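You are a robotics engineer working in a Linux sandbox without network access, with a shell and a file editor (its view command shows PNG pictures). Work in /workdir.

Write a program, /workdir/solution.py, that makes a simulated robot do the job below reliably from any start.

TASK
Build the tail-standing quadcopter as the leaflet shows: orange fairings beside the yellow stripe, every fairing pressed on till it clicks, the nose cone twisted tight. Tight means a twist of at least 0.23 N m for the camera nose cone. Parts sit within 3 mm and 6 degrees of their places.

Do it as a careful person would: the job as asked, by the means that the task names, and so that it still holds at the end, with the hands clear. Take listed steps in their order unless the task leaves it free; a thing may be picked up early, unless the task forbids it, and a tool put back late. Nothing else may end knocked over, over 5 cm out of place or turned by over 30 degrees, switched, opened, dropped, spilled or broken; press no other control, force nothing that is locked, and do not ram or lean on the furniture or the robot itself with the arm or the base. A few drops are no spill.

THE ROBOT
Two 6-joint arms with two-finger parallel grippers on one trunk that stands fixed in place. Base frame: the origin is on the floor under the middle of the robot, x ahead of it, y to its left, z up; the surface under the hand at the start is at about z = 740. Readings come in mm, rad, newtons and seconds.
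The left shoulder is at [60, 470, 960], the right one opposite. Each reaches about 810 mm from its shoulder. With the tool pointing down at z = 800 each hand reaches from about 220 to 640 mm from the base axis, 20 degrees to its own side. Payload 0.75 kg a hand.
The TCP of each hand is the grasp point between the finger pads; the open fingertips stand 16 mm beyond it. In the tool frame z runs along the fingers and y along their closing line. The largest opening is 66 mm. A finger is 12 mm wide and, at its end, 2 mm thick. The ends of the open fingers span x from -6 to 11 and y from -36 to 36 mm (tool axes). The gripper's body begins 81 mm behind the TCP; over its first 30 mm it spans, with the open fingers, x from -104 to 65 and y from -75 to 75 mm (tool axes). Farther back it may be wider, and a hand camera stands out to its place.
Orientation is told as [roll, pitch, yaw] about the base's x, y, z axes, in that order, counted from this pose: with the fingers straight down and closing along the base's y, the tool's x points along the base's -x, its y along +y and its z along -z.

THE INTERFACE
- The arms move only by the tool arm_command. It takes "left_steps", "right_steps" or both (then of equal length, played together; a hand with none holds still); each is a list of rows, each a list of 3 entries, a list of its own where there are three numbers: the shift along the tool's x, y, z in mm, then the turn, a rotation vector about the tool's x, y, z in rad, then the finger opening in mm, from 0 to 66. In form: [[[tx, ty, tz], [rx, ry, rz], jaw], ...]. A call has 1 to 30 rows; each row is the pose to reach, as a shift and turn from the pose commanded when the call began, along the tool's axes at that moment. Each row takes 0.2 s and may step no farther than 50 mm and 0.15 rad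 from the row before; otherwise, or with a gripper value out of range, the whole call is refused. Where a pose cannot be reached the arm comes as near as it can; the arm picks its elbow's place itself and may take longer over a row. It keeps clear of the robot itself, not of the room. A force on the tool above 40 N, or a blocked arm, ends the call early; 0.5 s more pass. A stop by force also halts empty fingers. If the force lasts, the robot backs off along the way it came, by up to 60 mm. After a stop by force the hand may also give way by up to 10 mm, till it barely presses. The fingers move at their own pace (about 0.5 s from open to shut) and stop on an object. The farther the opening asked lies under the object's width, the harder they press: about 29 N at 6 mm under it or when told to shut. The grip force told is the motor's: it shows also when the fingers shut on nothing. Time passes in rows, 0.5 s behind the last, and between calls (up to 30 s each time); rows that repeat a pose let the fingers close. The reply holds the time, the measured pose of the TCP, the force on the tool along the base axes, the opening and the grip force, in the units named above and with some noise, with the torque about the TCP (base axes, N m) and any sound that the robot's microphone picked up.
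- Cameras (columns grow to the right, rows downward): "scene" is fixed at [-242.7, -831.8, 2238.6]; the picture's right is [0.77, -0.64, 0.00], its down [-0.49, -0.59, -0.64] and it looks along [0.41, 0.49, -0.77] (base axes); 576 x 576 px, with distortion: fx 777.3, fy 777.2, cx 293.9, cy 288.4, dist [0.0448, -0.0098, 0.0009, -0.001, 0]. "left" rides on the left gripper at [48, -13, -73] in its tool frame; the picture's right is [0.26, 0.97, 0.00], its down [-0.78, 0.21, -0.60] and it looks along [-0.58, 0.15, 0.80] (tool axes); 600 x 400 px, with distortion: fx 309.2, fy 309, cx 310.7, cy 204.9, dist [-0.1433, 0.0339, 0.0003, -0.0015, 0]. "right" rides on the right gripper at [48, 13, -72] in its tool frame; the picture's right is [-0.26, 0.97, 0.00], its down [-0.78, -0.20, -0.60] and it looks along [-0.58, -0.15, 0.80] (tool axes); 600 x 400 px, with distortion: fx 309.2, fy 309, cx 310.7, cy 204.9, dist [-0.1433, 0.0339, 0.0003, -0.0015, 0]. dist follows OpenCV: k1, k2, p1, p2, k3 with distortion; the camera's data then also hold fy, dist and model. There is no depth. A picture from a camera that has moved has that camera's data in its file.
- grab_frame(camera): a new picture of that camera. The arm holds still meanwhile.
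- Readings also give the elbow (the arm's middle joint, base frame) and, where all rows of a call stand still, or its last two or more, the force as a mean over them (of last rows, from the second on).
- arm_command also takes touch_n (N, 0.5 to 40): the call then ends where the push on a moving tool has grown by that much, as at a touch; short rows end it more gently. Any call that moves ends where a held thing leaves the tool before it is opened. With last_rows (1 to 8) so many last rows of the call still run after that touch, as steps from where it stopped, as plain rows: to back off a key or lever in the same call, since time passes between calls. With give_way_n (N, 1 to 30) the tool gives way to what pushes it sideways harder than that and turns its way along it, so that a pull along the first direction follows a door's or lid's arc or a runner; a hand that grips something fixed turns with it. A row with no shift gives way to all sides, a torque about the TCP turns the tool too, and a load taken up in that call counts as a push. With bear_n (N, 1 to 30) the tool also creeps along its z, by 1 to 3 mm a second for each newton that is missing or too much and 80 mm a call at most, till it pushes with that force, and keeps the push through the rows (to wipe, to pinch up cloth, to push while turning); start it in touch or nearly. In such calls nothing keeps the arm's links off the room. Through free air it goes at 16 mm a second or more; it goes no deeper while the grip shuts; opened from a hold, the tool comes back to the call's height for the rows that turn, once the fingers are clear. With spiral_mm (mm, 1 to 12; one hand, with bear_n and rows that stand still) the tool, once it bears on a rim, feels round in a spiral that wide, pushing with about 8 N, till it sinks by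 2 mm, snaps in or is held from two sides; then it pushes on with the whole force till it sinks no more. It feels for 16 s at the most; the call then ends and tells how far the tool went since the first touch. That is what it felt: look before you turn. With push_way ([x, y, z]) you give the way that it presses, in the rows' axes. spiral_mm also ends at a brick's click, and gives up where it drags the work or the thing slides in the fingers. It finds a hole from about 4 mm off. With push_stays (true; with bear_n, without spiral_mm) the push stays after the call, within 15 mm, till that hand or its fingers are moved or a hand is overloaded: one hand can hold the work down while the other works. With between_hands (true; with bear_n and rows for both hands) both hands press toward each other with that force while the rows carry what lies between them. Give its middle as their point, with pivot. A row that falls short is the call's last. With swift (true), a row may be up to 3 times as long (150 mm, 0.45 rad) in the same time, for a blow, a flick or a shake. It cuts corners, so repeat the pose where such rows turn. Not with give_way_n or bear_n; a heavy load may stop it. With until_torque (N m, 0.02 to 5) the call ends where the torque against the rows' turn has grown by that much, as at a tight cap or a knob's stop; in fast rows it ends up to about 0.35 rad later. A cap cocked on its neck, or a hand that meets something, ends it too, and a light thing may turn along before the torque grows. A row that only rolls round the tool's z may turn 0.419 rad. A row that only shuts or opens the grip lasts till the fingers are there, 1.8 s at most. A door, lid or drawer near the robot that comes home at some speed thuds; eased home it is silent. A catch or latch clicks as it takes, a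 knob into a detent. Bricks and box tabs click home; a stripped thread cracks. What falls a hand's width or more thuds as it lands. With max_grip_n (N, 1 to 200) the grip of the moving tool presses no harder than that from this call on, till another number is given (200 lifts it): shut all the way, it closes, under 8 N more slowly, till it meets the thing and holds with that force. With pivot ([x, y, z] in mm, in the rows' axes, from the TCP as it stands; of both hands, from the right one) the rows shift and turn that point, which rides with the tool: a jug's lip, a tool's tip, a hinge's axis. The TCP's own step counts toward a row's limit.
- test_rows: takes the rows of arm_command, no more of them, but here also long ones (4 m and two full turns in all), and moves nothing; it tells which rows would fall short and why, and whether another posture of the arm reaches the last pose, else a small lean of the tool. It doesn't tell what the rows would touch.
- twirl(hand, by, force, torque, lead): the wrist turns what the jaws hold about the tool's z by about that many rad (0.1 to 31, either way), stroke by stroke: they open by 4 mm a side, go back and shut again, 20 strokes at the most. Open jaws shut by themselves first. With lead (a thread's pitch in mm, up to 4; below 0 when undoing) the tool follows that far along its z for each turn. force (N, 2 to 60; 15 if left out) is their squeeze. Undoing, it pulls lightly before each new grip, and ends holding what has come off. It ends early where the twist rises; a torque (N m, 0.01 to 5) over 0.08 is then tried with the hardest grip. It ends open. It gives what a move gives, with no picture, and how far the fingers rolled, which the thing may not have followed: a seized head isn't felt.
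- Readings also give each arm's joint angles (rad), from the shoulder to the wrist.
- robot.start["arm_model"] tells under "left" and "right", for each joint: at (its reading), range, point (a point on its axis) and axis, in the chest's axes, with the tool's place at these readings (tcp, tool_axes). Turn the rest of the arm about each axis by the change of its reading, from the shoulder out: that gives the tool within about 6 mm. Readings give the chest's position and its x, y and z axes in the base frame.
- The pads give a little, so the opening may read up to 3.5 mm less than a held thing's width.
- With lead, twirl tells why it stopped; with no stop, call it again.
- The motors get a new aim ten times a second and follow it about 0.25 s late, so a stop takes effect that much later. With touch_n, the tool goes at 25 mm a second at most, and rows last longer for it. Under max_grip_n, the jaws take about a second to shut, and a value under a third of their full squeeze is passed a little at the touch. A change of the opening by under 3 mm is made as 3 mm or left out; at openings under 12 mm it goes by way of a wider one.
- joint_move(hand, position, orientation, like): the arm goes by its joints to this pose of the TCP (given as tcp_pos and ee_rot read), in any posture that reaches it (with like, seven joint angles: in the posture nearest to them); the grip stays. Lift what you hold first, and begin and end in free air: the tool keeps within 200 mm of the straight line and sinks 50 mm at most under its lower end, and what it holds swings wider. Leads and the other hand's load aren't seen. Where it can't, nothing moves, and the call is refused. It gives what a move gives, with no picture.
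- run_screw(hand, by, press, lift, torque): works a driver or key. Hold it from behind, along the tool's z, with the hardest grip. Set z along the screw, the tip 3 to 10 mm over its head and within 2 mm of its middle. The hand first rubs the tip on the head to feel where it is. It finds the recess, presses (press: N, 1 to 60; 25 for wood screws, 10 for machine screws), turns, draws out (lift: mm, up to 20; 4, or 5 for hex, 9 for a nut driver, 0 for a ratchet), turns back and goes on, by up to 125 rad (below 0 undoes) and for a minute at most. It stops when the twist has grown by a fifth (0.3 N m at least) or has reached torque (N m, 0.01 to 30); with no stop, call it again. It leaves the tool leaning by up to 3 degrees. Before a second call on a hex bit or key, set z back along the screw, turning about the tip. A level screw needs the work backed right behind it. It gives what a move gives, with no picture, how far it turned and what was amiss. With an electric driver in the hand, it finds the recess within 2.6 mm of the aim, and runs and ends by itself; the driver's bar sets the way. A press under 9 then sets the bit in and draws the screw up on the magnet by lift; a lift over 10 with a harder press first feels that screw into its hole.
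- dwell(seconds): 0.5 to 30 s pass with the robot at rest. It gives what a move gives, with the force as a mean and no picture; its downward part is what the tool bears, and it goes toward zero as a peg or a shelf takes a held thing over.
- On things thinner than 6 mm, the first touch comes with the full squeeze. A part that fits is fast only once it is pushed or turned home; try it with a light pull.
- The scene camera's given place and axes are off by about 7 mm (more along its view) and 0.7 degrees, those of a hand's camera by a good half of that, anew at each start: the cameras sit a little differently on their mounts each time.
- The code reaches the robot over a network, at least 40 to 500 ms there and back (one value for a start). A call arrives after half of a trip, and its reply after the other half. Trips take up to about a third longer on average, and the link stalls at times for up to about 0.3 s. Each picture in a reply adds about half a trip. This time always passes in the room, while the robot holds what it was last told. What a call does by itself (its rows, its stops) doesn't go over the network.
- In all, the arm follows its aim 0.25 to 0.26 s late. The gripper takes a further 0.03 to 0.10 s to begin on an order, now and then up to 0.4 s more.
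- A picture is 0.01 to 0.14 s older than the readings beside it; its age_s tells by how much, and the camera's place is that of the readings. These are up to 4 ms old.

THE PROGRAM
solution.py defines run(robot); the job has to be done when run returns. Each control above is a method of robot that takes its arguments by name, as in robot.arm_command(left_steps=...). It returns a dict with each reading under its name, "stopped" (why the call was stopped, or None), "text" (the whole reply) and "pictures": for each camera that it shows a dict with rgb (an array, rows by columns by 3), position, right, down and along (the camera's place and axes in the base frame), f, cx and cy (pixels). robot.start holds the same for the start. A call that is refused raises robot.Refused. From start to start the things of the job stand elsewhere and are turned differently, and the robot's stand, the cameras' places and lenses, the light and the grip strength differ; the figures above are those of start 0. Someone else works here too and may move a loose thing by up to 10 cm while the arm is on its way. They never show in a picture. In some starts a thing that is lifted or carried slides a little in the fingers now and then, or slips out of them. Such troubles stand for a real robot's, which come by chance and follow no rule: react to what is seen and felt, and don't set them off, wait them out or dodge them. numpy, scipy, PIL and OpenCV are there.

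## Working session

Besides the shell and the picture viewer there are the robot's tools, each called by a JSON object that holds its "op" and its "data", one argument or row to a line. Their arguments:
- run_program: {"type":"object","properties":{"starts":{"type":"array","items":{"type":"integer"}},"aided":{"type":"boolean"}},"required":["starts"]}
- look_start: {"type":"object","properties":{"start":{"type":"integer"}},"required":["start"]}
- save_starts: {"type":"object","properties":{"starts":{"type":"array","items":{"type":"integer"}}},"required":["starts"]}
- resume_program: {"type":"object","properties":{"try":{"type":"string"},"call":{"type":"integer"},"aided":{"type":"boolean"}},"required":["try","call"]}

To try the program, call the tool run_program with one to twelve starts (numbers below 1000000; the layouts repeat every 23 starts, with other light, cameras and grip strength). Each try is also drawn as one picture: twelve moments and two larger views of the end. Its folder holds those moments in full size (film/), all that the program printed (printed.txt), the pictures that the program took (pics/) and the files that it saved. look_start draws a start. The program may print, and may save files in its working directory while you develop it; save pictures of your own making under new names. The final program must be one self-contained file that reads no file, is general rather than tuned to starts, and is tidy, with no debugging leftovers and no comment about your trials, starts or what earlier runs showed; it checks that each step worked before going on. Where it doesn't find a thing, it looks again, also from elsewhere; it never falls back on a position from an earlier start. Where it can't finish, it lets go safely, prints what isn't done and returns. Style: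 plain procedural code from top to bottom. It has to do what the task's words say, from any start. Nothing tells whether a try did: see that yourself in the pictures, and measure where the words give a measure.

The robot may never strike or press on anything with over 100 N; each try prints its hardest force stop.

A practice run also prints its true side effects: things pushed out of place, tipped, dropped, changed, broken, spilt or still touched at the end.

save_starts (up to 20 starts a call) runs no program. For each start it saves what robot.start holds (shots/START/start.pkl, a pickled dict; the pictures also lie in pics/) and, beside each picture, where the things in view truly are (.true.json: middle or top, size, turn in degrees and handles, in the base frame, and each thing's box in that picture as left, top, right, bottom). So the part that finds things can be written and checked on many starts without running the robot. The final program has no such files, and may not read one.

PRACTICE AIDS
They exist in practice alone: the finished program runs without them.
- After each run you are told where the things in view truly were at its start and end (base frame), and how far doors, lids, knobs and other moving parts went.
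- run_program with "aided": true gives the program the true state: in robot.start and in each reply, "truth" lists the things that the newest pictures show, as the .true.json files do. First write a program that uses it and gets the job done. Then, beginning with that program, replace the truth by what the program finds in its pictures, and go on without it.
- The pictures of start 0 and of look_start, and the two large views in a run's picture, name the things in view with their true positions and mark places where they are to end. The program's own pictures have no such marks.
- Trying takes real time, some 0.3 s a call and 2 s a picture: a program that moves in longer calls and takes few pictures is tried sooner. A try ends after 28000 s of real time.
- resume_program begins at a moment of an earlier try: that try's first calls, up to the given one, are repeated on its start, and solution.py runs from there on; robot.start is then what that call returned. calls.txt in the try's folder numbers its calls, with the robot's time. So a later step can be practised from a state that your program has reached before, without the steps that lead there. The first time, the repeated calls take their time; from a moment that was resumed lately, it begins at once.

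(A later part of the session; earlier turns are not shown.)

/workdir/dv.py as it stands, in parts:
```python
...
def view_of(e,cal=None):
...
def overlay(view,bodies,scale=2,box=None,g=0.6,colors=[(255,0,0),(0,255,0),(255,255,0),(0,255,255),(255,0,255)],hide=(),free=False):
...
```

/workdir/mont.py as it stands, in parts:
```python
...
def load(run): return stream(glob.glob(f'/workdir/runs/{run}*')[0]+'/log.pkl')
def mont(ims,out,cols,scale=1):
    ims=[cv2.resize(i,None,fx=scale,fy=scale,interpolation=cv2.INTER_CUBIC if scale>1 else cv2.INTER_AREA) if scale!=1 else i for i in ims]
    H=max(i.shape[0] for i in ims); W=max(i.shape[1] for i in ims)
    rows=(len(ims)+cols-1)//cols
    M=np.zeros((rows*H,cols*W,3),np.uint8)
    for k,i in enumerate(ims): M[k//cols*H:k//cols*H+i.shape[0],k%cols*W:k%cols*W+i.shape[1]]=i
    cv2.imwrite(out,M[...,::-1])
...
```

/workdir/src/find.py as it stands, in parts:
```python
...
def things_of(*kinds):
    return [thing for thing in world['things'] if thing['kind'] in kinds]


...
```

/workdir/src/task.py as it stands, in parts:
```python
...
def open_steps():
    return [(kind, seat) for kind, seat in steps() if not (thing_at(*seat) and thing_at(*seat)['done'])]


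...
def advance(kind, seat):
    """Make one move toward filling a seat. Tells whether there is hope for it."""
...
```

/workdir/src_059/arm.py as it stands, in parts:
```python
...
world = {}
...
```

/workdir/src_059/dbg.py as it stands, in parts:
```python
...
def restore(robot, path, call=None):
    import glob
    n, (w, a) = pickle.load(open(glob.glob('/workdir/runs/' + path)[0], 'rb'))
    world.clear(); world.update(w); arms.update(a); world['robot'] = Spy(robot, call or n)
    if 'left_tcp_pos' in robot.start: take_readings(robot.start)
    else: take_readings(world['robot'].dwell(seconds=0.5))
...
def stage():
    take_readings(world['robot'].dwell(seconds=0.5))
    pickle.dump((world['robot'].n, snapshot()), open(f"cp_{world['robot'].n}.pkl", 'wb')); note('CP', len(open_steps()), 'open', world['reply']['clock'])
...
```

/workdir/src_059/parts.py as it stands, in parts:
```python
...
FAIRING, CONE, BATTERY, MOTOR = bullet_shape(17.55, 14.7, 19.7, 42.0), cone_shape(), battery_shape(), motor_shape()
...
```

```bash
cd /workdir; awk '$1>=590 && $1<=725' runs/060_start265/notes.txt | grep -v -E '^[0-9]+ (fuselage|twist)' | cut -c1-170 | head -120; cat t72.py; cat src/plan.py | head -150
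```

```text
592 recheck battery [2.5 -7.9 -1.2 -0.04] 0.98 0.41 0.54 1.00
592 gone battery [350.7 83.3 739.8] 0.98
593 CP 2 open 1136.70
593 travel 100 30.00
595 travel 100 30.00
597 travel 100 30.00
599 travel 100 25.12
601 travel 100 24.21
603 recheck cone [-0.6 -3.0 0.06 -0.00] 0.21 0.83 0.98 0.98
603 found left battery [352.6 115.7 754.3] [-0.03 -1.0 -0.01] 1.09 0.95
604 CP 2 open 1165.50
604 MOVE battery right (table,570,-240,0,z1.0) 0.56 56.00 [352.6 115.7 754.3]
604 travel 100 30.00
605 travel 165 30.00
608 recheck battery [-0.4 -2.5 -4.5 -0.01] 0.82 0.80 0.58 1.00
610 recheck battery [-0.3 -0.3 1.1 -0.00] 0.85 0.75 0.55 1.00
614 hover 3 [0.4 -0.18 0.08]
615 gripped battery right 26.70 32.90
617 held battery [0.9 -0.8 1.1 -0.01 0.00 0.00] 0.59 114.15
617 travel 165 21.74
620 held battery [0.01 1.2 0.02 0.02 0.00 0.00] 0.70 109.92
620 recheck stand [-0.12 -1.4 -0.8 -0.00] 0.46 0.88 0.79 0.49
627 recheck battery [-0.4 1.2 -2.6 0.02] 1.14 0.70 0.58 1.00
627 recheck stand [0.10 -0.12 -0.01 -0.00] 0.49 0.77 0.88 0.57
628 CP 2 open 1217.20
628 MOVE battery right (bay,0) 0.26 33.00 [567.3 -238.0 737.2]
628 travel 165 30.00
630 recheck battery [3.8 -2.3 0.9 -0.02] 1.08 0.94 0.56 1.00
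630 recheck cone [3.3 1.0 -0.6 0.00] 0.38 0.73 0.99 0.92
632 recheck battery [-0.6 -0.3 0.9 -0.01] 1.38 0.84 0.60 1.00
635 hover 2 [0.12 -0.3 -0.4]
636 gripped battery right 26.70 32.60
638 held battery [-0.00 -0.25 0.4 -0.00 0.00 -0.00] 0.85 173.67
638 travel 100 28.65
639 !! stopped in row 6 (right hand): the held thing left the tool; the commanded pose is now the measured one 
639 LOST battery [565.9 -239.0 912.4]
644 recheck cone [-2.1 -0.8 0.19 0.00] 0.41 0.83 0.97 0.85
644 travel 100 30.00
646 recheck cone [1.7 1.5 -1.1 0.00] 0.37 0.81 0.97 1.00
646 travel 100 30.00
648 travel 100 30.00
650 recheck cone [-1.5 0.8 1.2 -0.00] 0.24 0.68 1.00 0.82
650 travel 100 30.00
652 recheck stand [0.5 -0.05 1.7 0.01] 0.93 0.81 0.86 0.98
652 recheck cone [1.5 -0.9 -0.5 0.00] 0.29 0.80 0.98 1.00
652 travel 100 30.00
654 recheck cone [-1.8 -0.3 -0.8 0.00] 0.49 0.78 0.96 1.00
654 travel 100 30.00
656 travel 100 30.00
658 recheck cone [0.25 -0.3 0.5 0.00] 0.52 0.81 0.94 0.83
658 recheck leaflet [0.6 4.5 0.14 -0.02] 0.29 0.93 1.00 0.71
658 travel 100 30.00
660 travel 100 30.00
662 found right battery [569.1 -237.1 740.1] [-0.00 0.00 1.0] 0.90 0.65
663 CP 2 open 1276.10
663 MOVE battery right (bay,0) 0.24 33.00 [569.1 -237.1 740.1]
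663 travel 100 30.00
665 recheck battery [-1.9 -0.3 -2.3 -0.05] 1.06 0.83 0.58 1.00
665 recheck cone [1.1 0.3 0.4 0.00] 0.35 0.74 0.99 0.85
667 recheck battery [-0.14 -0.18 1.2 0.00] 1.40 0.81 0.59 1.00
670 hover 2 [0.4 -0.22 -0.3]
671 gripped battery right 26.70 32.30
673 held battery [-0.5 -0.3 0.8 -0.01 0.00 0.01] 0.89 176.34
673 travel 100 29.12
675 held battery [0.09 0.3 -1.5 0.01 -0.00 -0.01] 0.83 162.01
685 hover 8 [-1.6 -0.04 -1.8]
687 held battery [-0.3 0.13 0.11 0.00 0.00 0.00] 0.84 143.09
687 probe (bay,0) 0 [1.4 1.3 55.6] [-3.4 -3.7 3.5]
697 hover 8 [0.9 0.6 -0.8]
699 held battery [-0.03 -0.06 0.01 -0.00 0.00 0.00] 0.84 145.08
699 probe (bay,0) 0.50 [3.0 -0.3 55.7] [7.6 7.9 8.2]
708 hover 7 [-0.7 -0.4 -1.7]
711 held battery [-0.18 0.03 0.02 0.00 0.00 -0.00] 0.93 122.00
711 probe (bay,0) 1.00 [0.12 0.7 49.4] [1.7 0.6 2.4]
714 release (bay,0) [0.06 1.1 13.6]
718 seated battery (bay,0) [0.3 0.4 -0.09 0.01] 0.70 0.15 0.18 
718 fitted (bay,0) True True [0.3 0.4 -0.09 -0.00 0.00 0.01]
719 CP 1 open 1384.10
719 MOVE cone right (table,570,-180,60,z1.0) 12.79 62.00 [757.1 -170.7 738.7]
719 travel 100 30.00
721 recheck cone [-2.5 -0.16 0.5 -0.00] 0.78 0.73 0.99 1.00
721 lens True -11.26 0.79
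723 recheck cone [1.2 -2.6 1.8 -0.00] 1.00 0.75 0.98 1.00
723 lens True -12.26 0.86
from dv import *
def ends(view,T,others):
    ring=[(x,y) for a in (-11,-9,-7,7,9,11) for b in (-13.9,13.9) for x,y in ((a,b),(b,a))]
    res=[]
    for E in (T,T@pose((0,0,73.6),np.diag([1.,-1,-1]))):
        vals=[]
        for z in (2,4,6,8):
            pts=apply(E,np.array([(x,y,z+dz) for x,y in ring for dz in (-1,0,1)])); px=pixels_of(view,pts)
            seen=in_picture(view,px)&~hidden(pts,view['T'][:3,3],[(BATTERY,T)]+others)
            if seen.sum()>=9:
                c=sample(view['tone'],px[None,seen])[0]; vals.append((np.median(c[:,2]-c[:,0]),np.median(c[:,2])))
        res+=list(np.min(vals,0)) if len(vals)==4 else [np.nan,np.nan]
    return res
out=[]
for d in sorted(sum([glob.glob('runs/%s_*'%r) for r in sys.argv[2:]],[])):
    if not os.path.exists(d+'/log.pkl'): continue
    run=d.split('/')[1]
    for e in load(run):
        if e['cam'] not in HANDS: continue
        w=e['after'][0]; b=[t for t in w['things'] if t['kind']=='battery']
        if not b: continue
        b=b[0]; held=e['after'][1][e['cam']]['held']
        if not (b['seen_in']==w['pictures'] or (held and held['kind']=='battery')): continue
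        v=view_of(e); world['things']=w['things']
        out.append((run,e['n'],str(b['seat'] and b['seat'][0]),b['T'][2,2],sharpness(v,b['T']),*ends(v,b['T'],bodies_but(b))))
pickle.dump(out,open(sys.argv[1],'wb'))


# ---------------------------------------------------------------- where parts go, and how a hand gets them there

TIP = np.array([3.3, 0, 13])
LOOK_BACK = 95.0
# By how many mm the room that is wanted around the hand is cut down, step by step, where there is no other way.
SLACKS = (0.0, 1.2, 2.4, 4.0, 5.5)
LEANS, WING_LEANS = (12, 24, 33, 40, 46, 51, 56, 62, 68), (0, 10, 20, 30, 38, 45, 51, 56, 61, 66)
RIGHTING_LEANS, SHIFTING_LEANS = (44, 50, 56, 62), (75, 90, 105, 120, 135)


def pinch(point, headings, leans, width, openings, cost=0.0, use='standing', short=0.0, rolls=None):
    """Grasps with the fingertips at a point of a part, or short of it; T is the tool's pose in the part's frame.

    width is what the jaws then read, and openings are the roomy and the tight one to come with.
    A grasp is of use for a 'standing' or a 'lying' part, or is a 'makeshift' that only gets a standing one into the open."""
    angles = itertools.product(headings, np.radians(leans), np.radians(rolls or ((0, 180) if use == 'lying' else (0,))))
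    return [dict(T=pose(point - R @ (TIP + [0, 0, short]), R), point=np.array(point, float), width=width, openings=openings,
                 cost=cost, use=use) for R in itertools.starmap(leaning, angles)]


CONE_HEADINGS = np.arange(24) * np.pi / 12
FAIRING_GRASPS = (pinch((0, 0, 14), [0], LEANS, 33.6, (48, 41)) + pinch((0, 0, 23), [0], LEANS, 33.6, (48, 41), 1)
                  + pinch((0, 0, 23), np.arange(3) * np.pi / 72, range(37, 50, 2), 33.6, (46, 41), 3, 'makeshift', -5, (-34, 34))
                  + pinch((0, 0, 15), [0], RIGHTING_LEANS + SHIFTING_LEANS, 33.6, (52, 44), use='lying'))
GRASPS = dict(
    wing=(pinch((24, 0, 26), [0, np.pi], WING_LEANS, 11.4, (32, 21)) + pinch((20, 0, 37), [0, np.pi], WING_LEANS, 11.4, (32, 21), 0.4)
          + pinch((26.9, 3, 24), [-QUARTER_TURN], RIGHTING_LEANS + (75, 90), 52.5, (66, 62), use='lying')
          + pinch((26.9, -3, 24), [QUARTER_TURN], RIGHTING_LEANS + (75, 90), 52.5, (66, 62), use='lying')),
    motor=(pinch((0, 0, 13), [0], LEANS, 12.3, (24, 20))
           + pinch((0, 0, 13), [0], RIGHTING_LEANS + (68,), 12.3, (36, 24), use='lying', rolls=(0,))
           + pinch((0, 0, 13), [0], RIGHTING_LEANS, 12.3, (36, 24), 6, 'lying', rolls=(180,))
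           + pinch((0, 0, -11), [0], SHIFTING_LEANS, 20.5, (42, 32), use='lying')),
    orange=FAIRING_GRASPS,
    white=FAIRING_GRASPS,
    battery=(pinch((0, 0, 58), [0], LEANS, 26.8, (46, 39)) + pinch((0, 0, 66), [0], LEANS, 26.8, (46, 39), 1)
             + pinch((0, 0, 58), [-0.3, 0.3], LEANS, 26.8, (46, 39), 3, 'makeshift')
             + pinch((0, 0, 66), [-0.3, 0.3], LEANS, 26.8, (46, 39), 4, 'makeshift')
             + pinch((0, 0, 45), [0], RIGHTING_LEANS + SHIFTING_LEANS, 26.8, (46, 39), use='lying')),
    cone=(pinch((0, 0, 22), CONE_HEADINGS, LEANS, 54.5, (66, 62)) + pinch((0, 0, 33), CONE_HEADINGS, LEANS, 54.5, (66, 62), 1)
          + pinch((0, 0, 43), CONE_HEADINGS, LEANS, 53.5, (66, 62), 3, 'makeshift')
          + pinch((0, 0, 43), CONE_HEADINGS, LEANS[-4:], 52.0, (66, 62), 5, 'makeshift', short=7)
          + pinch((0, 0, 26), [np.pi], RIGHTING_LEANS + (68,) + SHIFTING_LEANS, 54.5, (66, 62), use='lying')))
# The point of each part that leads into its seat.
FEET = dict(dict.fromkeys(GRASPS, (0, 0, 0)), wing=(2.1, 0, 0), motor=(0, 0, MOTOR_FOOT))
# For each sort of seat, in mm above a part's place there: where its foot meets the rim, how far down it must
# come to be surely in, and how far down it must be led before it may be let go.
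SEATS = dict(slot=(71, 58, 50), ring=(22.4, 18, 13), stand=(22.4, 18, 10), cap=(FLANGE_TOP, 2.8, 0), bay=(56, 52, 25), nose=(6, 4.4, 3),
             table=(0, 0, 0))
# And the height at which it may be moved sideways over the seat and what stands up from that.
CLEAR_HEIGHTS = dict(slot=83, ring=40, stand=40, cap=27, bay=68, nose=34, table=15)
BEARERS = dict(ring='slot', cap='ring')


def table_seat(T):
    return 'table', tuple(T.flat)


def seat_pose(seat):
    """Where a part ends in a seat."""
    sort, k = seat
    if sort == 'table':
        return np.reshape(k, (4, 4))
    if sort == 'stand':
        return bearer_of(seat)['T'] @ pose((STAND_SEATS[k], 0, STAND_HEIGHT))
    if sort == 'ring':
        return levelled(bearer_of(seat)['T'] @ pose((RING_PLACE, 0, RING_HEIGHT)))
    if sort == 'cap':
        return levelled(bearer_of(seat)['T'])
    if sort == 'slot':
        return world['fuselage'] @ pose(R=Rz(DIAGONALS[k])) @ pose((RAIL_PLACE, 0, SLOT_FLOOR))
    if sort == 'bay':
        return world['fuselage'] @ pose((0, 0, BAY_FLOOR), Rz(DIAGONALS[0]))
    return world['fuselage'] @ pose((0, 0, SHOULDER_RING), Rz(QUARTER_TURN))


def steps():
    """The leaflet's steps as (kind, seat); within each step the seats far from the robot come first."""
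    far_first = sorted(range(4), key=lambda k: -(Rz(world['stripe'] + DIAGONALS[k])[:2, 0] @ [1, 0.1]))
    return ([('wing', ('slot', k)) for k in far_first] + [('motor', ('ring', k)) for k in far_first]
            + [('orange' if np.cos(DIAGONALS[k]) < 0 else 'white', ('cap', k)) for k in far_first]
            + [('battery', ('bay', 0)), ('cone', ('nose', 0))])


def bearer_of(seat):
    """The thing that a seat is part of, unless that is the fuselage or the table."""
    if seat[0] == 'stand':
        return next(iter(things_of('stand')), None)
    return thing_at(BEARERS[seat[0]], seat[1]) if seat[0] in BEARERS else None


def seat_exists(seat):
    return bearer_of(seat) is not None or seat[0] not in ('stand', *BEARERS)


def vacant_seats(kind):
    """The seats for a kind of part that exist by now and are empty."""
    seats = [('stand', k) for k in range(4) if kind == 'motor']
    seats += [seat for part, seat in steps() if part == kind] if world['ready'] else []
    return [seat for seat in seats if seat_exists(seat) and not thing_at(*seat)]


def holds_for(kind, use, leans=None):
    """Holds (hand, number of the grasp) of one use, if wanted only those that lean within a range of degrees."""
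    low, high = leans or (0, 180)
    return [(hand, number) for hand in HANDS for number, grasp in enumerate(GRASPS[kind])
            if grasp['use'] == use and low - 1 < np.degrees(np.arccos(-grasp['T'][2, 2])) < high + 1]


def backed(T, distance):
    """A tool pose drawn back along the fingers; a hand that leans far over its camera is righted a little on the way."""
    lean = np.arccos(np.clip(-T[2, 2], -1, 1)) * (T[2, 0] < 0)
    return T @ pose((0, 0, -distance), Ry(0.45 * max(lean - 0.45, 0) * distance / LOOK_BACK))


def strain(q):
    """How awkward a posture is: nearly stretched, with a straight wrist, or much twisted."""
    beyond = np.maximum([0.75 - q[2], 0.55 - q[4], q[4] - 1.9, abs(q[3]) - 1.1, abs(q[5]) - 1.5], 0)
    return ((beyond / [0.22, 0.22, 0.2, 1.0, 1.0]) ** 2).sum()


def crowding(hand, q, opening, solids, slack=0.0):
    """How tight the room around the hand is; endless where it might touch."""
    balls = balls_of(hand, q, opening)
    over_table = balls[:, 2] - balls[:, 3] - world['jig'][2, 3] + 0.2 * MARGINS
    room = (np.minimum(gaps(balls, solids), over_table) + slack + world['slack']) / MARGINS
    fingers = 2 * len(FINGER_BALLS)
    lack = np.maximum([1 - room[:fingers].min(), 1 - room[fingers:].min()], 0)
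    return np.inf if lack.max() > 0.75 else 4 * (lack ** 2).sum()


def station_cost(hand, tool, rise, opening, width, solids, limit=np.inf, slack=0.0):
    """The cost of opening and shutting the fingers at a tool pose that the hand reaches along them or from rise mm above."""
    reach = 602.0 + 0.7 * min(slack + world['slack'], 2)
    q = joints_for(hand, tool, reach)
    over = None if q is None else joints_for(hand, raised(tool, rise), reach + 0.5)
    if over is None:
        return np.inf
    cost = max(strain(q), strain(over)) + 0.7 * (1 + tool[2, 2]) + 6 * tool[2, 1] ** 2
    if cost < limit:
        cost += max(crowding(hand, q, jaws, solids, slack) for jaws in (opening, width))
    for distance in (25, 55, LOOK_BACK):
        q = joints_for(hand, backed(tool, distance), reach) if cost < limit else None
        if q is None:
            return np.inf
        cost += 0.3 * crowding(hand, q, opening, solids, slack)
    return cost
```

```bash
cd /workdir; cat > src/e54.py <<'E'

@guarded
def run(robot):
    restore(robot, '060_start265/cp_628.pkl', 628)
    world['ready'] = True
    print(build_rest())
def build_rest():
    for _ in range(8):
        if len(open_steps()) < 2 or not advance(*open_steps()[0]): break
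        stage()
    return open_steps()
E
./mk.sh dbg.py e54.py; sed -n 150,330p src/plan.py; grep -n "END_OVER_END\|BATTERY_HEIGHT" src/*.py | head
```

```text
def pressing_cost(hand, tool):
    """The shoulder needs travel to spare if the hand is to press down from a pose."""
    q = joints_for(hand, tool, 604.0)
    return np.inf if q is None else (max(q[1] - JOINT_HIGH[1] + 0.065, 0) / 0.03) ** 2


def best_station(hand, kind, T, grasp, rise, solids, tight, slack=0.0):
    """The best way to have a part at T in this grasp: its cost, the turn of the part about its axis, and the jaws' opening."""
    pressed = KINDS[kind]['shape'] is FAIRING and T[2, 3] > world['jig'][2, 3] + 40
    spins = np.arange(0, FULL - 0.01, KINDS[kind]['period'] or np.pi / (48 if pressed else 24))
    tools = T @ np.array([pose(R=Rz(spin)) for spin in spins]) @ grasp['T']
    spans = np.linalg.norm(tools[:, :3, 3] - HAND_LENGTH * tools[:, :3, 2] - arms[hand]['shoulder'], axis=1)
    best = np.inf, 0.0, 66
    for k in np.argsort(spans):
        if spans[k] < 620 and tools[k, 2, 2] < -0.3 and abs(tools[k, 2, 1]) < 0.42:
            for opening, extra in zip(grasp['openings'], np.add((0, tight), pressing_cost(hand, tools[k]) if pressed else 0)):
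                if extra < best[0]:
                    cost = station_cost(hand, tools[k], rise, opening, grasp['width'], solids, best[0] - extra, slack)
                    best = min(best, (cost + extra, spins[k], opening))
    return best


def stations(kind, T, rise, holds, solids, tight=1.0):
    """The best station for each of the holds that will do for a part at T."""
    found = {}
    for hand, number in holds:
        if np.linalg.norm(T[:3, 3] - arms[hand]['shoulder']) < 850:
            cost, spin, opening = best_station(hand, kind, T, GRASPS[kind][number], rise + 10, solids, tight)
            if cost < np.inf:
                found[hand, number] = cost + GRASPS[kind][number]['cost'], spin, opening
    return found


def placings(kind, seat, holds, solids, tight=1.0):
    """The stations for letting a part go in a seat."""
    free = SEATS[seat[0]][2]
    return stations(kind, raised(seat_pose(seat), free), CLEAR_HEIGHTS[seat[0]] - 10 - free, holds, solids, tight)


def depth_of(thing):
    """How far a part must rise to be out of its seat."""
    return max(SEATS[thing['seat'][0]][0] - gap(thing['T'], seat_pose(thing['seat']))[2], 0) if thing['seat'] else 0


def least_cost(options):
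    return min(options.values(), default=(np.inf,))[0]


def surroundings(*left_out, more=()):
    return solids_of(bodies_but(*left_out) + [(TRUNK, pose())] + list(more))


def pickings(thing, solids):
    """The stations for picking a part up; holds that failed on it cost more."""
    kind, found = thing['kind'], {}
    for use in ('lying',) if is_lying(thing['T']) else ('standing', 'makeshift'):
        if least_cost(found) > 3:
            found.update(stations(kind, thing['T'], depth_of(thing), holds_for(kind, use), solids))
    return {hold: (cost + 0.5 * len(thing['misses']) + thing['misses'].count(hold), *rest) for hold, (cost, *rest) in found.items()}


def stopovers(kind, rest, solids):
    """Free seats in which a part may wait, upright or in another rest, each with a cost for nearness to other things."""
    if kind == 'motor' and rest is None:
        return [(seat, 0.0) for seat in vacant_seats(kind)]
    period = KINDS[kind]['period'] if rest is None else FULL
    found = []
    for x, y in itertools.product(range(295, 600, 55), range(-480, 481, 60)):
        for yaw in np.arange(0, period - 0.01, np.pi / 6) if period else [0.0]:
            T = pose((x, y, world['jig'][2, 3]), Rz(yaw)) @ (pose() if rest is None else rest)
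            room = gaps(balls_in(KINDS[kind]['shape'], T), solids, 70.0).min()
            if room > 22:
                found.append((table_seat(T), ((70 - room) / 45) ** 2))
    return found


def cheapest(options, count):
    """The cheapest few holds of each hand."""
    ranked = sorted(options, key=options.get)
    return [hold for hand in HANDS for hold in [hold for hold in ranked if hold[0] == hand][:count]]


def move_of(cost, thing, hold, station, seat):
    grasp = GRASPS[thing['kind']][hold[1]]
    grasp = dict(grasp, T=pose(R=Rz(station[1])) @ grasp['T'])
    return dict(cost=cost, thing=thing, hold=hold, hand=hold[0], grasp=grasp, opening=station[2], seat=seat)


def cheapest_move(moves):
    return min(filter(None, moves), key=lambda move: move['cost'], default=None)


def plan_stopover(thing, picking, onward, rest=None, future=()):
    """The best move to a stopover from which one of the onward holds, each with its further cost, can take the part."""
    kind, solids, later = thing['kind'], surroundings(thing), surroundings(thing, more=future)
    first, best = cheapest(picking, 4), None
    for stop, nearness in sorted(stopovers(kind, rest, later) if picking else [], key=lambda entry: entry[1]):
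        limit = best['cost'] - 0.1 - least_cost(picking) - nearness if best else np.inf
        holds = [hold for hold in onward if onward[hold] < limit]
        taking = stations(kind, seat_pose(stop), SEATS[stop[0]][0], holds, later)
        further = min((cost + onward[hold] for hold, (cost, _, _) in taking.items()), default=np.inf)
        if further < limit and np.abs(gap(seat_pose(stop), thing['T']) / [20, 20, 20, 0.2, 0.2, 0.2]).max() > 1:
            putting = placings(kind, stop, first, solids)
            best = cheapest_move([best] + [move_of(picking[hold][0] + cost + nearness + further, thing, hold, picking[hold], stop)
                                           for hold, (cost, _, _) in putting.items()])
    return best


def plan_move(things, seat, placing):
    """The next move that brings one of the standing things toward the seat: straight there, or to a stopover first."""
    picks = [(thing, pickings(thing, surroundings(thing))) for thing in things]
    best = cheapest_move(move_of(station[0] + placing[hold][0], thing, hold, station, seat)
                         for thing, picking in picks for hold, station in picking.items() if hold in placing)
    thing, picking = min(picks, key=lambda pick: least_cost(pick[1]))
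    if least_cost(picking) + least_cost(placing) + 2.5 < (best['cost'] if best else np.inf):
        detour = plan_stopover(thing, picking, {hold: placing[hold][0] + 2.5 for hold in cheapest(placing, 3)})
        best = cheapest_move([best, detour and detour['seat'] != seat and detour])
    return best


def finished_shapes():
    """The wings and fairings as they will stand on the fuselage."""
    wings = [seat_pose(('slot', k)) for k in range(4)]
    return [(WING, T) for T in wings] + [(FAIRING, T @ pose((RING_PLACE, 0, RING_HEIGHT))) for T in wings]


def loose_parts():
    return [thing for thing in things_of(*GRASPS) if thing['seat'] is None]


def plan_opening(thing, picking):
    """A move that stands a part up in the open or, if it lies awkwardly for that, lays it down better."""
    kind, future = thing['kind'], finished_shapes()
    easy = [hold for hold in holds_for(kind, 'standing', (30, 33)) if GRASPS[kind][hold[1]]['cost'] == 0]
    easy = dict.fromkeys(easy[::len(easy) // 8 + 1], 0.0)
    if not is_lying(thing['T']):
        return plan_stopover(thing, picking, easy, None, future)
    righting = holds_for(kind, 'lying', (0, 68))
    move = plan_stopover(thing, {hold: picking[hold] for hold in righting if hold in picking}, easy, None, future)
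    if move is None or move['cost'] > 7:
        flattest = max(KINDS[kind]['rests'], key=lambda rest: rest[2, :2] @ thing['T'][2, :2] - abs(rest[2, 2]))
        onward = dict.fromkeys(holds_for(kind, 'lying', (56, 56)), 4.0)
        move = cheapest_move([move, plan_stopover(thing, picking, onward, flattest, future)])
    return move


def plan_clearing(thing):
    """A move that sets a part in the open or, where no hand gets at it, the neighbour that is most in the way."""
    picking = pickings(thing, surroundings(thing))
    moves = [plan_opening(thing, picking)]
    if moves[0] is None or least_cost(picking) > 4:
        neighbours = [near for near in loose_parts() if near is not thing and np.linalg.norm((near['T'] - thing['T'])[:3, 3]) < 170]
        gains = [(least_cost(pickings(thing, surroundings(thing, near))), np.linalg.norm((near['T'] - thing['T'])[:3, 3]), k)
                 for k, near in enumerate(neighbours)]
        for cost, _, k in sorted(gains):
            if moves[0] is None or cost < least_cost(picking) - 2:
                move = plan_opening(neighbours[k], pickings(neighbours[k], surroundings(neighbours[k])))
                if move:
                    return move
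    return moves[0]


def shut_in_part():
    """A part that can hardly be picked up once the wings stand on the fuselage, the one that is easiest now."""
    costs = []
    for thing in loose_parts():
        if thing['kind'] != 'wing':
            later = least_cost(pickings(thing, surroundings(thing, more=finished_shapes())))
            now = least_cost(pickings(thing, surroundings(thing))) if later > 2.5 else later
            if later == np.inf or later > now + 1.5:
                costs.append((now, thing))
    return min(costs, key=lambda entry: entry[0], default=(0, None))[1]


# ---------------------------------------------------------------- travelling

def moving_balls(hand, q):
    """Spheres for the arm and for what it holds."""
    arm = arms[hand]
    balls = balls_of(hand, q, max(arm['jaw'], arm['width']))
src/find.py:239:    reverse = T @ END_OVER_END
src/parts.py:7:STAND_HEIGHT, STAND_SEATS, BATTERY_HEIGHT = 38.0, (-81, -27, 27, 81), 73.6
src/parts.py:10:END_OVER_END = pose((0, 0, BATTERY_HEIGHT), np.diag([1.0, -1.0, -1.0]))
src/parts.py:93:    add_box(shape, (-13.65, 13.65), (-13.65, 13.65), (0, BATTERY_HEIGHT))
```

{"op": "resume_program", "data": {
  "try": "060_start265",
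  "call": 628
}}

```text
start 265: the program ran to its end; ended at 1543 s after 157 calls; force stops 0; side effects: none; picture: runs/061_start265/film.png
truly, at the start (base frame, mm): wing middle [486.0, 124.0, 772.0], turned 22.0 degrees; wing motor middle [375.0, -211.0, 771.0], turned 33.0 degrees; wing middle [549.0, 213.0, 772.0], turned -8.0 degrees; wing motor middle [404.0, -256.0, 771.0], turned 33.0 degrees; wing middle [532.0, 271.0, 772.0], turned -2.0 degrees; wing motor middle [434.0, -301.0, 771.0], turned 33.0 degrees; wing middle [491.0, 363.0, 772.0], turned -19.0 degrees; wing motor middle [464.0, -346.0, 771.0], turned 33.0 degrees; blue battery middle [644.0, -168.0, 777.0], turned -37.0 degrees; white fairing middle [572.0, -237.0, 761.0], turned 32.0 degrees; white fairing middle [702.0, -325.0, 761.0], turned 29.0 degrees; orange fairing middle [559.0, -118.0, 761.0], turned -15.0 degrees; orange fairing middle [568.0, -331.0, 761.0], turned -25.0 degrees; camera nose cone middle [745.0, -180.0, 778.0], turned -102.0 degrees; striped fuselage middle [525.0, 0.0, 812.0], turned -90.0 degrees; motor stand middle [419.0, -278.0, 759.0], turned -57.0 degrees
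truly, at the end (base frame, mm): wing middle [569.0, 44.0, 838.0], turned 45.0 degrees; wing middle [481.0, 45.0, 838.0], turned 134.0 degrees; wing middle [569.0, -44.0, 838.0], turned -44.0 degrees; wing motor middle [462.0, 64.0, 811.0], turned -34.0 degrees; wing middle [480.0, -45.0, 838.0], turned -135.0 degrees; blue battery middle [345.0, 114.0, 777.0], turned 89.0 degrees; white fairing middle [588.0, 63.0, 839.0], turned 13.0 degrees; white fairing middle [589.0, -63.0, 839.0], turned 74.0 degrees; orange fairing middle [462.0, 64.0, 839.0], turned -110.0 degrees; orange fairing middle [461.0, -64.0, 839.0], turned -53.0 degrees; camera nose cone middle [745.0, -180.0, 778.0], turned -102.0 degrees; striped fuselage middle [524.0, 0.0, 811.0], turned -90.0 degrees; motor stand middle [417.0, -279.0, 759.0], turned -57.0 degrees; leaflet middle [749.0, 129.0, 873.0], turned -85.0 degrees
A part (battery) is out of the right hand before its time; looking for it.
[('battery', ('bay', 0)), ('cone', ('nose', 0))]
real 1452 {'arm_command': 160, 'grab_frame': 48, 'dwell': 5, 'joint_move': 0}
MB 147 cpu 19
```

```bash
cd /workdir; cat runs/061_start265/notes.txt | grep -v -E '^[0-9]+ (fuselage|twist|travel)' | cut -c1-170 | head -150
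```

```text
628 MOVE battery right (bay,0) 0.26 33.00 [567.3 -238.0 737.2]
630 recheck battery [3.5 -2.0 74.5 -0.00] 1.08 0.88 0.51 1.00
630 recheck cone [3.0 0.9 -0.5 0.00] 0.38 0.77 1.00 0.92
630 replan battery [3.5 -2.0 74.5 3.1 0.03 -0.00] inf
632 CP 2 open 1226.80
632 MOVE battery right (table,295,-517,0,z0.0) 5.25 135.00 [570.8 -240.0 811.6]
634 recheck battery [-2.9 3.0 0.5 0.01] 0.74 0.85 0.63 1.00
636 recheck battery [0.08 -2.2 0.6 -0.01] 0.44 0.83 0.63 1.00
638 hover 1 [-0.9 -0.6 0.5]
639 gripped battery right 26.70 32.90
641 held battery [-0.13 -0.5 -0.9 -0.03 0.00 0.00] 0.76 122.03
642 !! stopped in row 5 (right hand): the held thing left the tool; the commanded pose is now the measured one heard: thud
642 LOST battery [567.8 -245.2 920.0]
647 recheck cone [-2.9 1.3 -1.4 -0.00] 0.51 0.68 0.97 1.00
649 recheck cone [2.9 -0.5 0.3 0.00] 0.37 0.84 0.98 1.00
653 recheck cone [-0.4 0.23 0.6 0.00] 0.39 0.79 0.97 1.00
655 recheck cone [0.3 1.3 0.4 -0.00] 0.31 0.76 0.96 1.00
657 recheck cone [-0.7 0.01 -0.14 -0.00] 0.30 0.71 0.99 1.00
659 recheck stand [0.4 0.11 1.5 0.01] 0.94 0.82 0.86 0.99
659 recheck cone [0.9 -1.6 -0.4 0.00] 0.29 0.79 0.98 1.00
661 recheck cone [-2.3 -0.5 -0.17 -0.00] 0.48 0.79 0.98 1.00
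665 recheck cone [-0.23 -0.4 0.5 0.00] 0.52 0.77 0.93 0.83
665 recheck leaflet [0.05 4.2 0.13 -0.01] 0.29 0.90 1.00 0.71
671 found right battery [545.3 -237.6 751.6] [1.0 -0.07 -0.03] 0.88 0.76
672 CP 2 open 1292.80
672 MOVE battery right (table,313,-480,0,z0.0) 4.13 90.00 [545.3 -237.6 751.6]
674 recheck battery [-0.20 -0.5 3.5 -0.03] 1.56 0.93 0.62 0.95
674 recheck cone [-0.5 0.8 1.2 0.00] 0.44 0.84 0.99 0.59
674 replan battery [-0.20 -0.5 3.5 0.00 0.04 -0.03] inf
676 CP 2 open 1300.00
676 MOVE battery right (table,387,-448,0,z0.0) 4.66 105.00 [545.2 -238.1 755.1]
678 recheck battery [8.2 10.0 -0.6 -0.04] 1.69 0.06 0.00 0.99
678 gone battery [545.2 -238.1 755.1] 1.69
678 not sighted battery
680 CP 2 open 1307.90
685 recheck leaflet [-4.8 -4.8 -0.4 0.00] 0.33 0.50 1.00 1.00
687 recheck cone [2.3 0.06 -1.4 0.00] 0.39 0.80 0.99 1.00
689 recheck cone [0.4 1.8 0.04 -0.00] 0.32 0.76 0.99 1.00
694 recheck cone [-3.7 -2.9 0.9 0.00] 0.22 0.84 0.96 0.99
697 recheck leaflet [0.05 2.4 0.04 -0.00] 0.26 0.60 1.00 0.92
700 recheck leaflet [1.1 -5.3 0.4 0.02] 0.71 0.68 0.99 0.88
700 recheck cone [-0.7 0.9 0.16 -0.00] 0.23 0.77 0.98 0.76
703 recheck cone [2.4 -0.4 -0.9 0.00] 0.55 0.78 0.95 0.86
715 recheck stand [0.13 0.13 0.5 -0.00] 0.93 0.85 0.87 1.00
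718 recheck leaflet [0.4 4.4 -0.13 -0.00] 0.45 0.96 1.00 0.81
723 recheck cone [0.3 0.4 -0.3 0.00] 0.49 0.79 0.96 1.00
739 found right battery [545.3 -237.9 751.9] [1.0 -0.07 -0.03] 0.89 0.77
740 CP 2 open 1465.10
740 MOVE battery right (table,313,-480,0,z0.0) 4.14 90.00 [545.3 -237.9 751.9]
742 recheck battery [-0.3 0.18 6.0 -0.03] 1.51 0.79 0.62 0.95
742 recheck cone [-0.5 0.01 1.5 0.00] 0.50 0.77 0.97 0.68
742 replan battery [-0.3 0.18 6.0 -0.02 0.07 -0.03] inf
744 CP 2 open 1472.40
744 MOVE battery right (table,387,-448,0,z0.0) 4.66 105.00 [545.0 -237.7 757.9]
746 recheck battery [0.20 -1.2 -5.3 0.00] 1.84 0.77 0.58 1.00
748 recheck battery [-0.14 0.4 0.5 -0.00] 2.53 0.77 0.61 0.99
751 hover 2 [1.1 -0.6 0.5]
752 gripped battery right 26.70 32.80
754 held battery [-0.14 -0.07 0.10 -0.00 0.01 -0.01] 0.70 122.67
756 held battery [-4.5 0.02 0.5 -0.00 0.07 0.00] 0.78 137.34
763 recheck battery [0.05 0.8 1.6 0.00] 1.72 0.74 0.60 0.99
764 CP 2 open 1504.20
764 MOVE battery right (table,350,120,0,z1.0) 1.07 50.00 [385.0 -447.2 755.1]
766 recheck battery [-1.5 0.3 -4.0 0.01] 1.12 0.73 0.43 1.00
768 recheck battery [0.3 -0.5 1.6 0.00] 1.59 0.80 0.55 1.00
771 hover 2 [-0.3 -0.5 -0.5]
772 gripped battery right 26.70 32.50
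774 held battery [0.4 -0.4 -0.5 -0.01 -0.04 -0.00] 0.92 149.39
777 held battery [-0.4 -0.11 0.4 0.00 0.04 0.00] 0.99 163.00
784 recheck battery [0.8 1.6 -2.0 -0.02] 0.94 0.89 0.71 1.00
785 CP 2 open 1542.80
```

View /workdir/runs/061_start265/film.png

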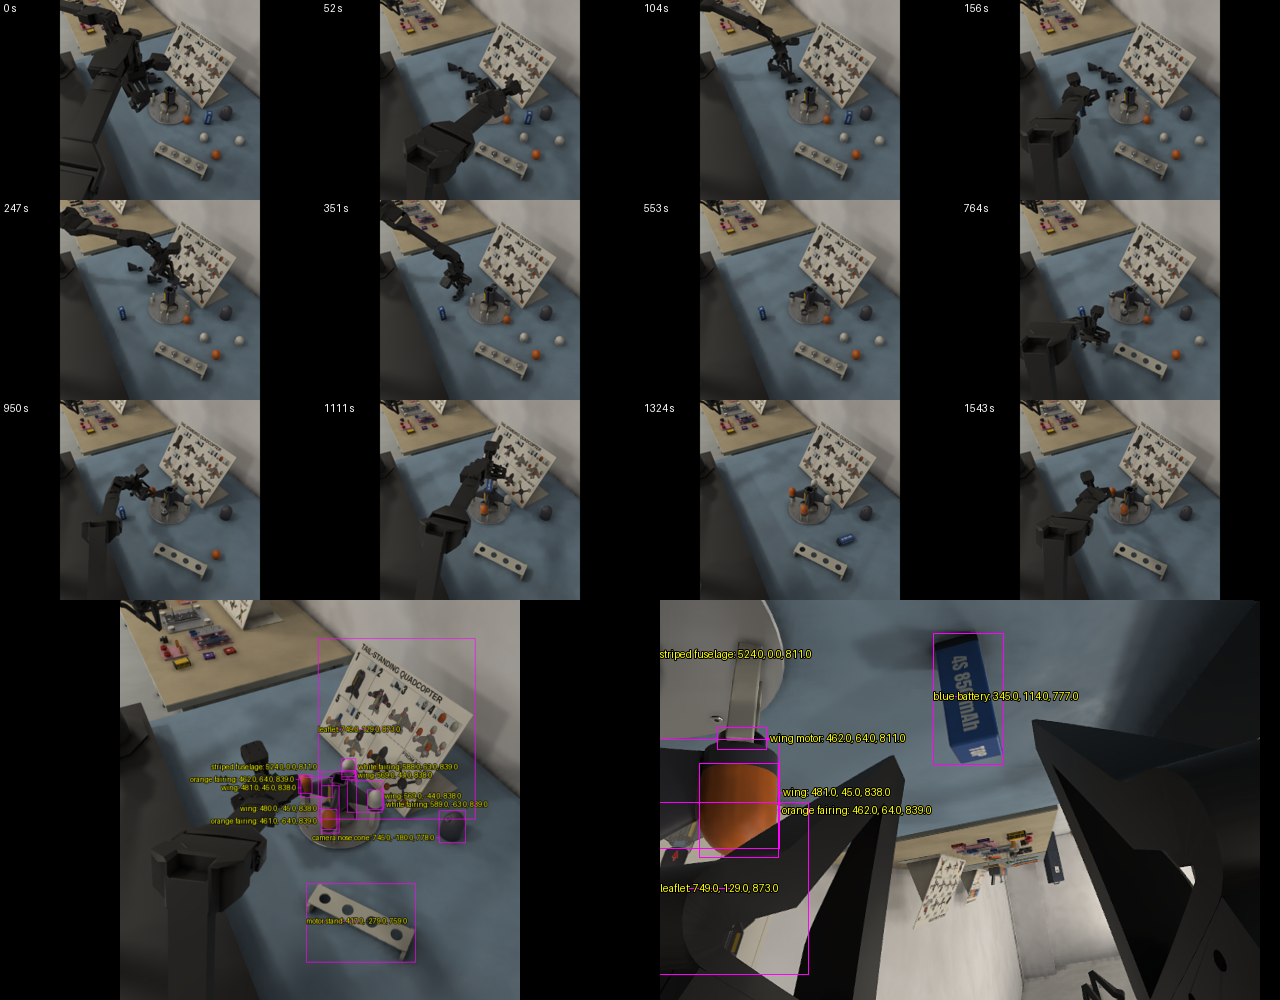

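```bash
cd /workdir; cat > t76.py <<'E'
from dv import *
L={e['n']:e for e in load('061_start265')}
ims=[]
for n in map(int,sys.argv[1:]):
    e=L[n]; v=view_of(e)
    b=[(BATTERY,t['T']) for t in things_of('battery')]
    im=overlay(v,b,1); cv2.putText(im,str(n),(5,20),0,0.7,(255,255,0),2); ims.append(cv2.resize(im,(600,400)))
mont(ims,'v/a.png',3)
print(sorted(L))
E
python3 t76.py 644 647 671 674 676 678 680 682 742
```

```text
Traceback (most recent call last):
  File "/workdir/t76.py", line 5, in <module>
    e=L[n]; v=view_of(e)
      ~^^^
KeyError: 644
```

```bash
cd /workdir; python3 - <<'E'
from dv import *
print([(e['n'],e['cam'][0]) for e in load('061_start265')])
E
```

```text
[(630, 'r'), (634, 'r'), (636, 'r'), (641, 'r'), (647, 'r'), (649, 'r'), (651, 's'), (653, 'r'), (655, 'r'), (657, 'r'), (659, 'r'), (661, 'r'), (663, 'r'), (665, 'r'), (667, 'r'), (669, 'r'), (671, 'r'), (674, 'r'), (678, 'r'), (683, 'l'), (685, 's'), (687, 'r'), (689, 'r'), (692, 'l'), (694, 'l'), (697, 'r'), (700, 'l'), (703, 'r'), (706, 'l'), (709, 'r'), (712, 'l'), (715, 'r'), (718, 'l'), (720, 'l'), (723, 'r'), (725, 'r'), (728, 'l'), (731, 'r'), (734, 'l'), (736, 'l'), (739, 'r'), (742, 'r'), (746, 'r'), (748, 'r'), (754, 'r'), (756, 'r'), (763, 'r'), (766, 'r'), (768, 'r'), (774, 'r'), (777, 'r'), (784, 'r')]
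```

```bash
cd /workdir; python3 t76.py 647 649 653 655 671 674 678 687 689 >/dev/null
```

```text
(no output)
```

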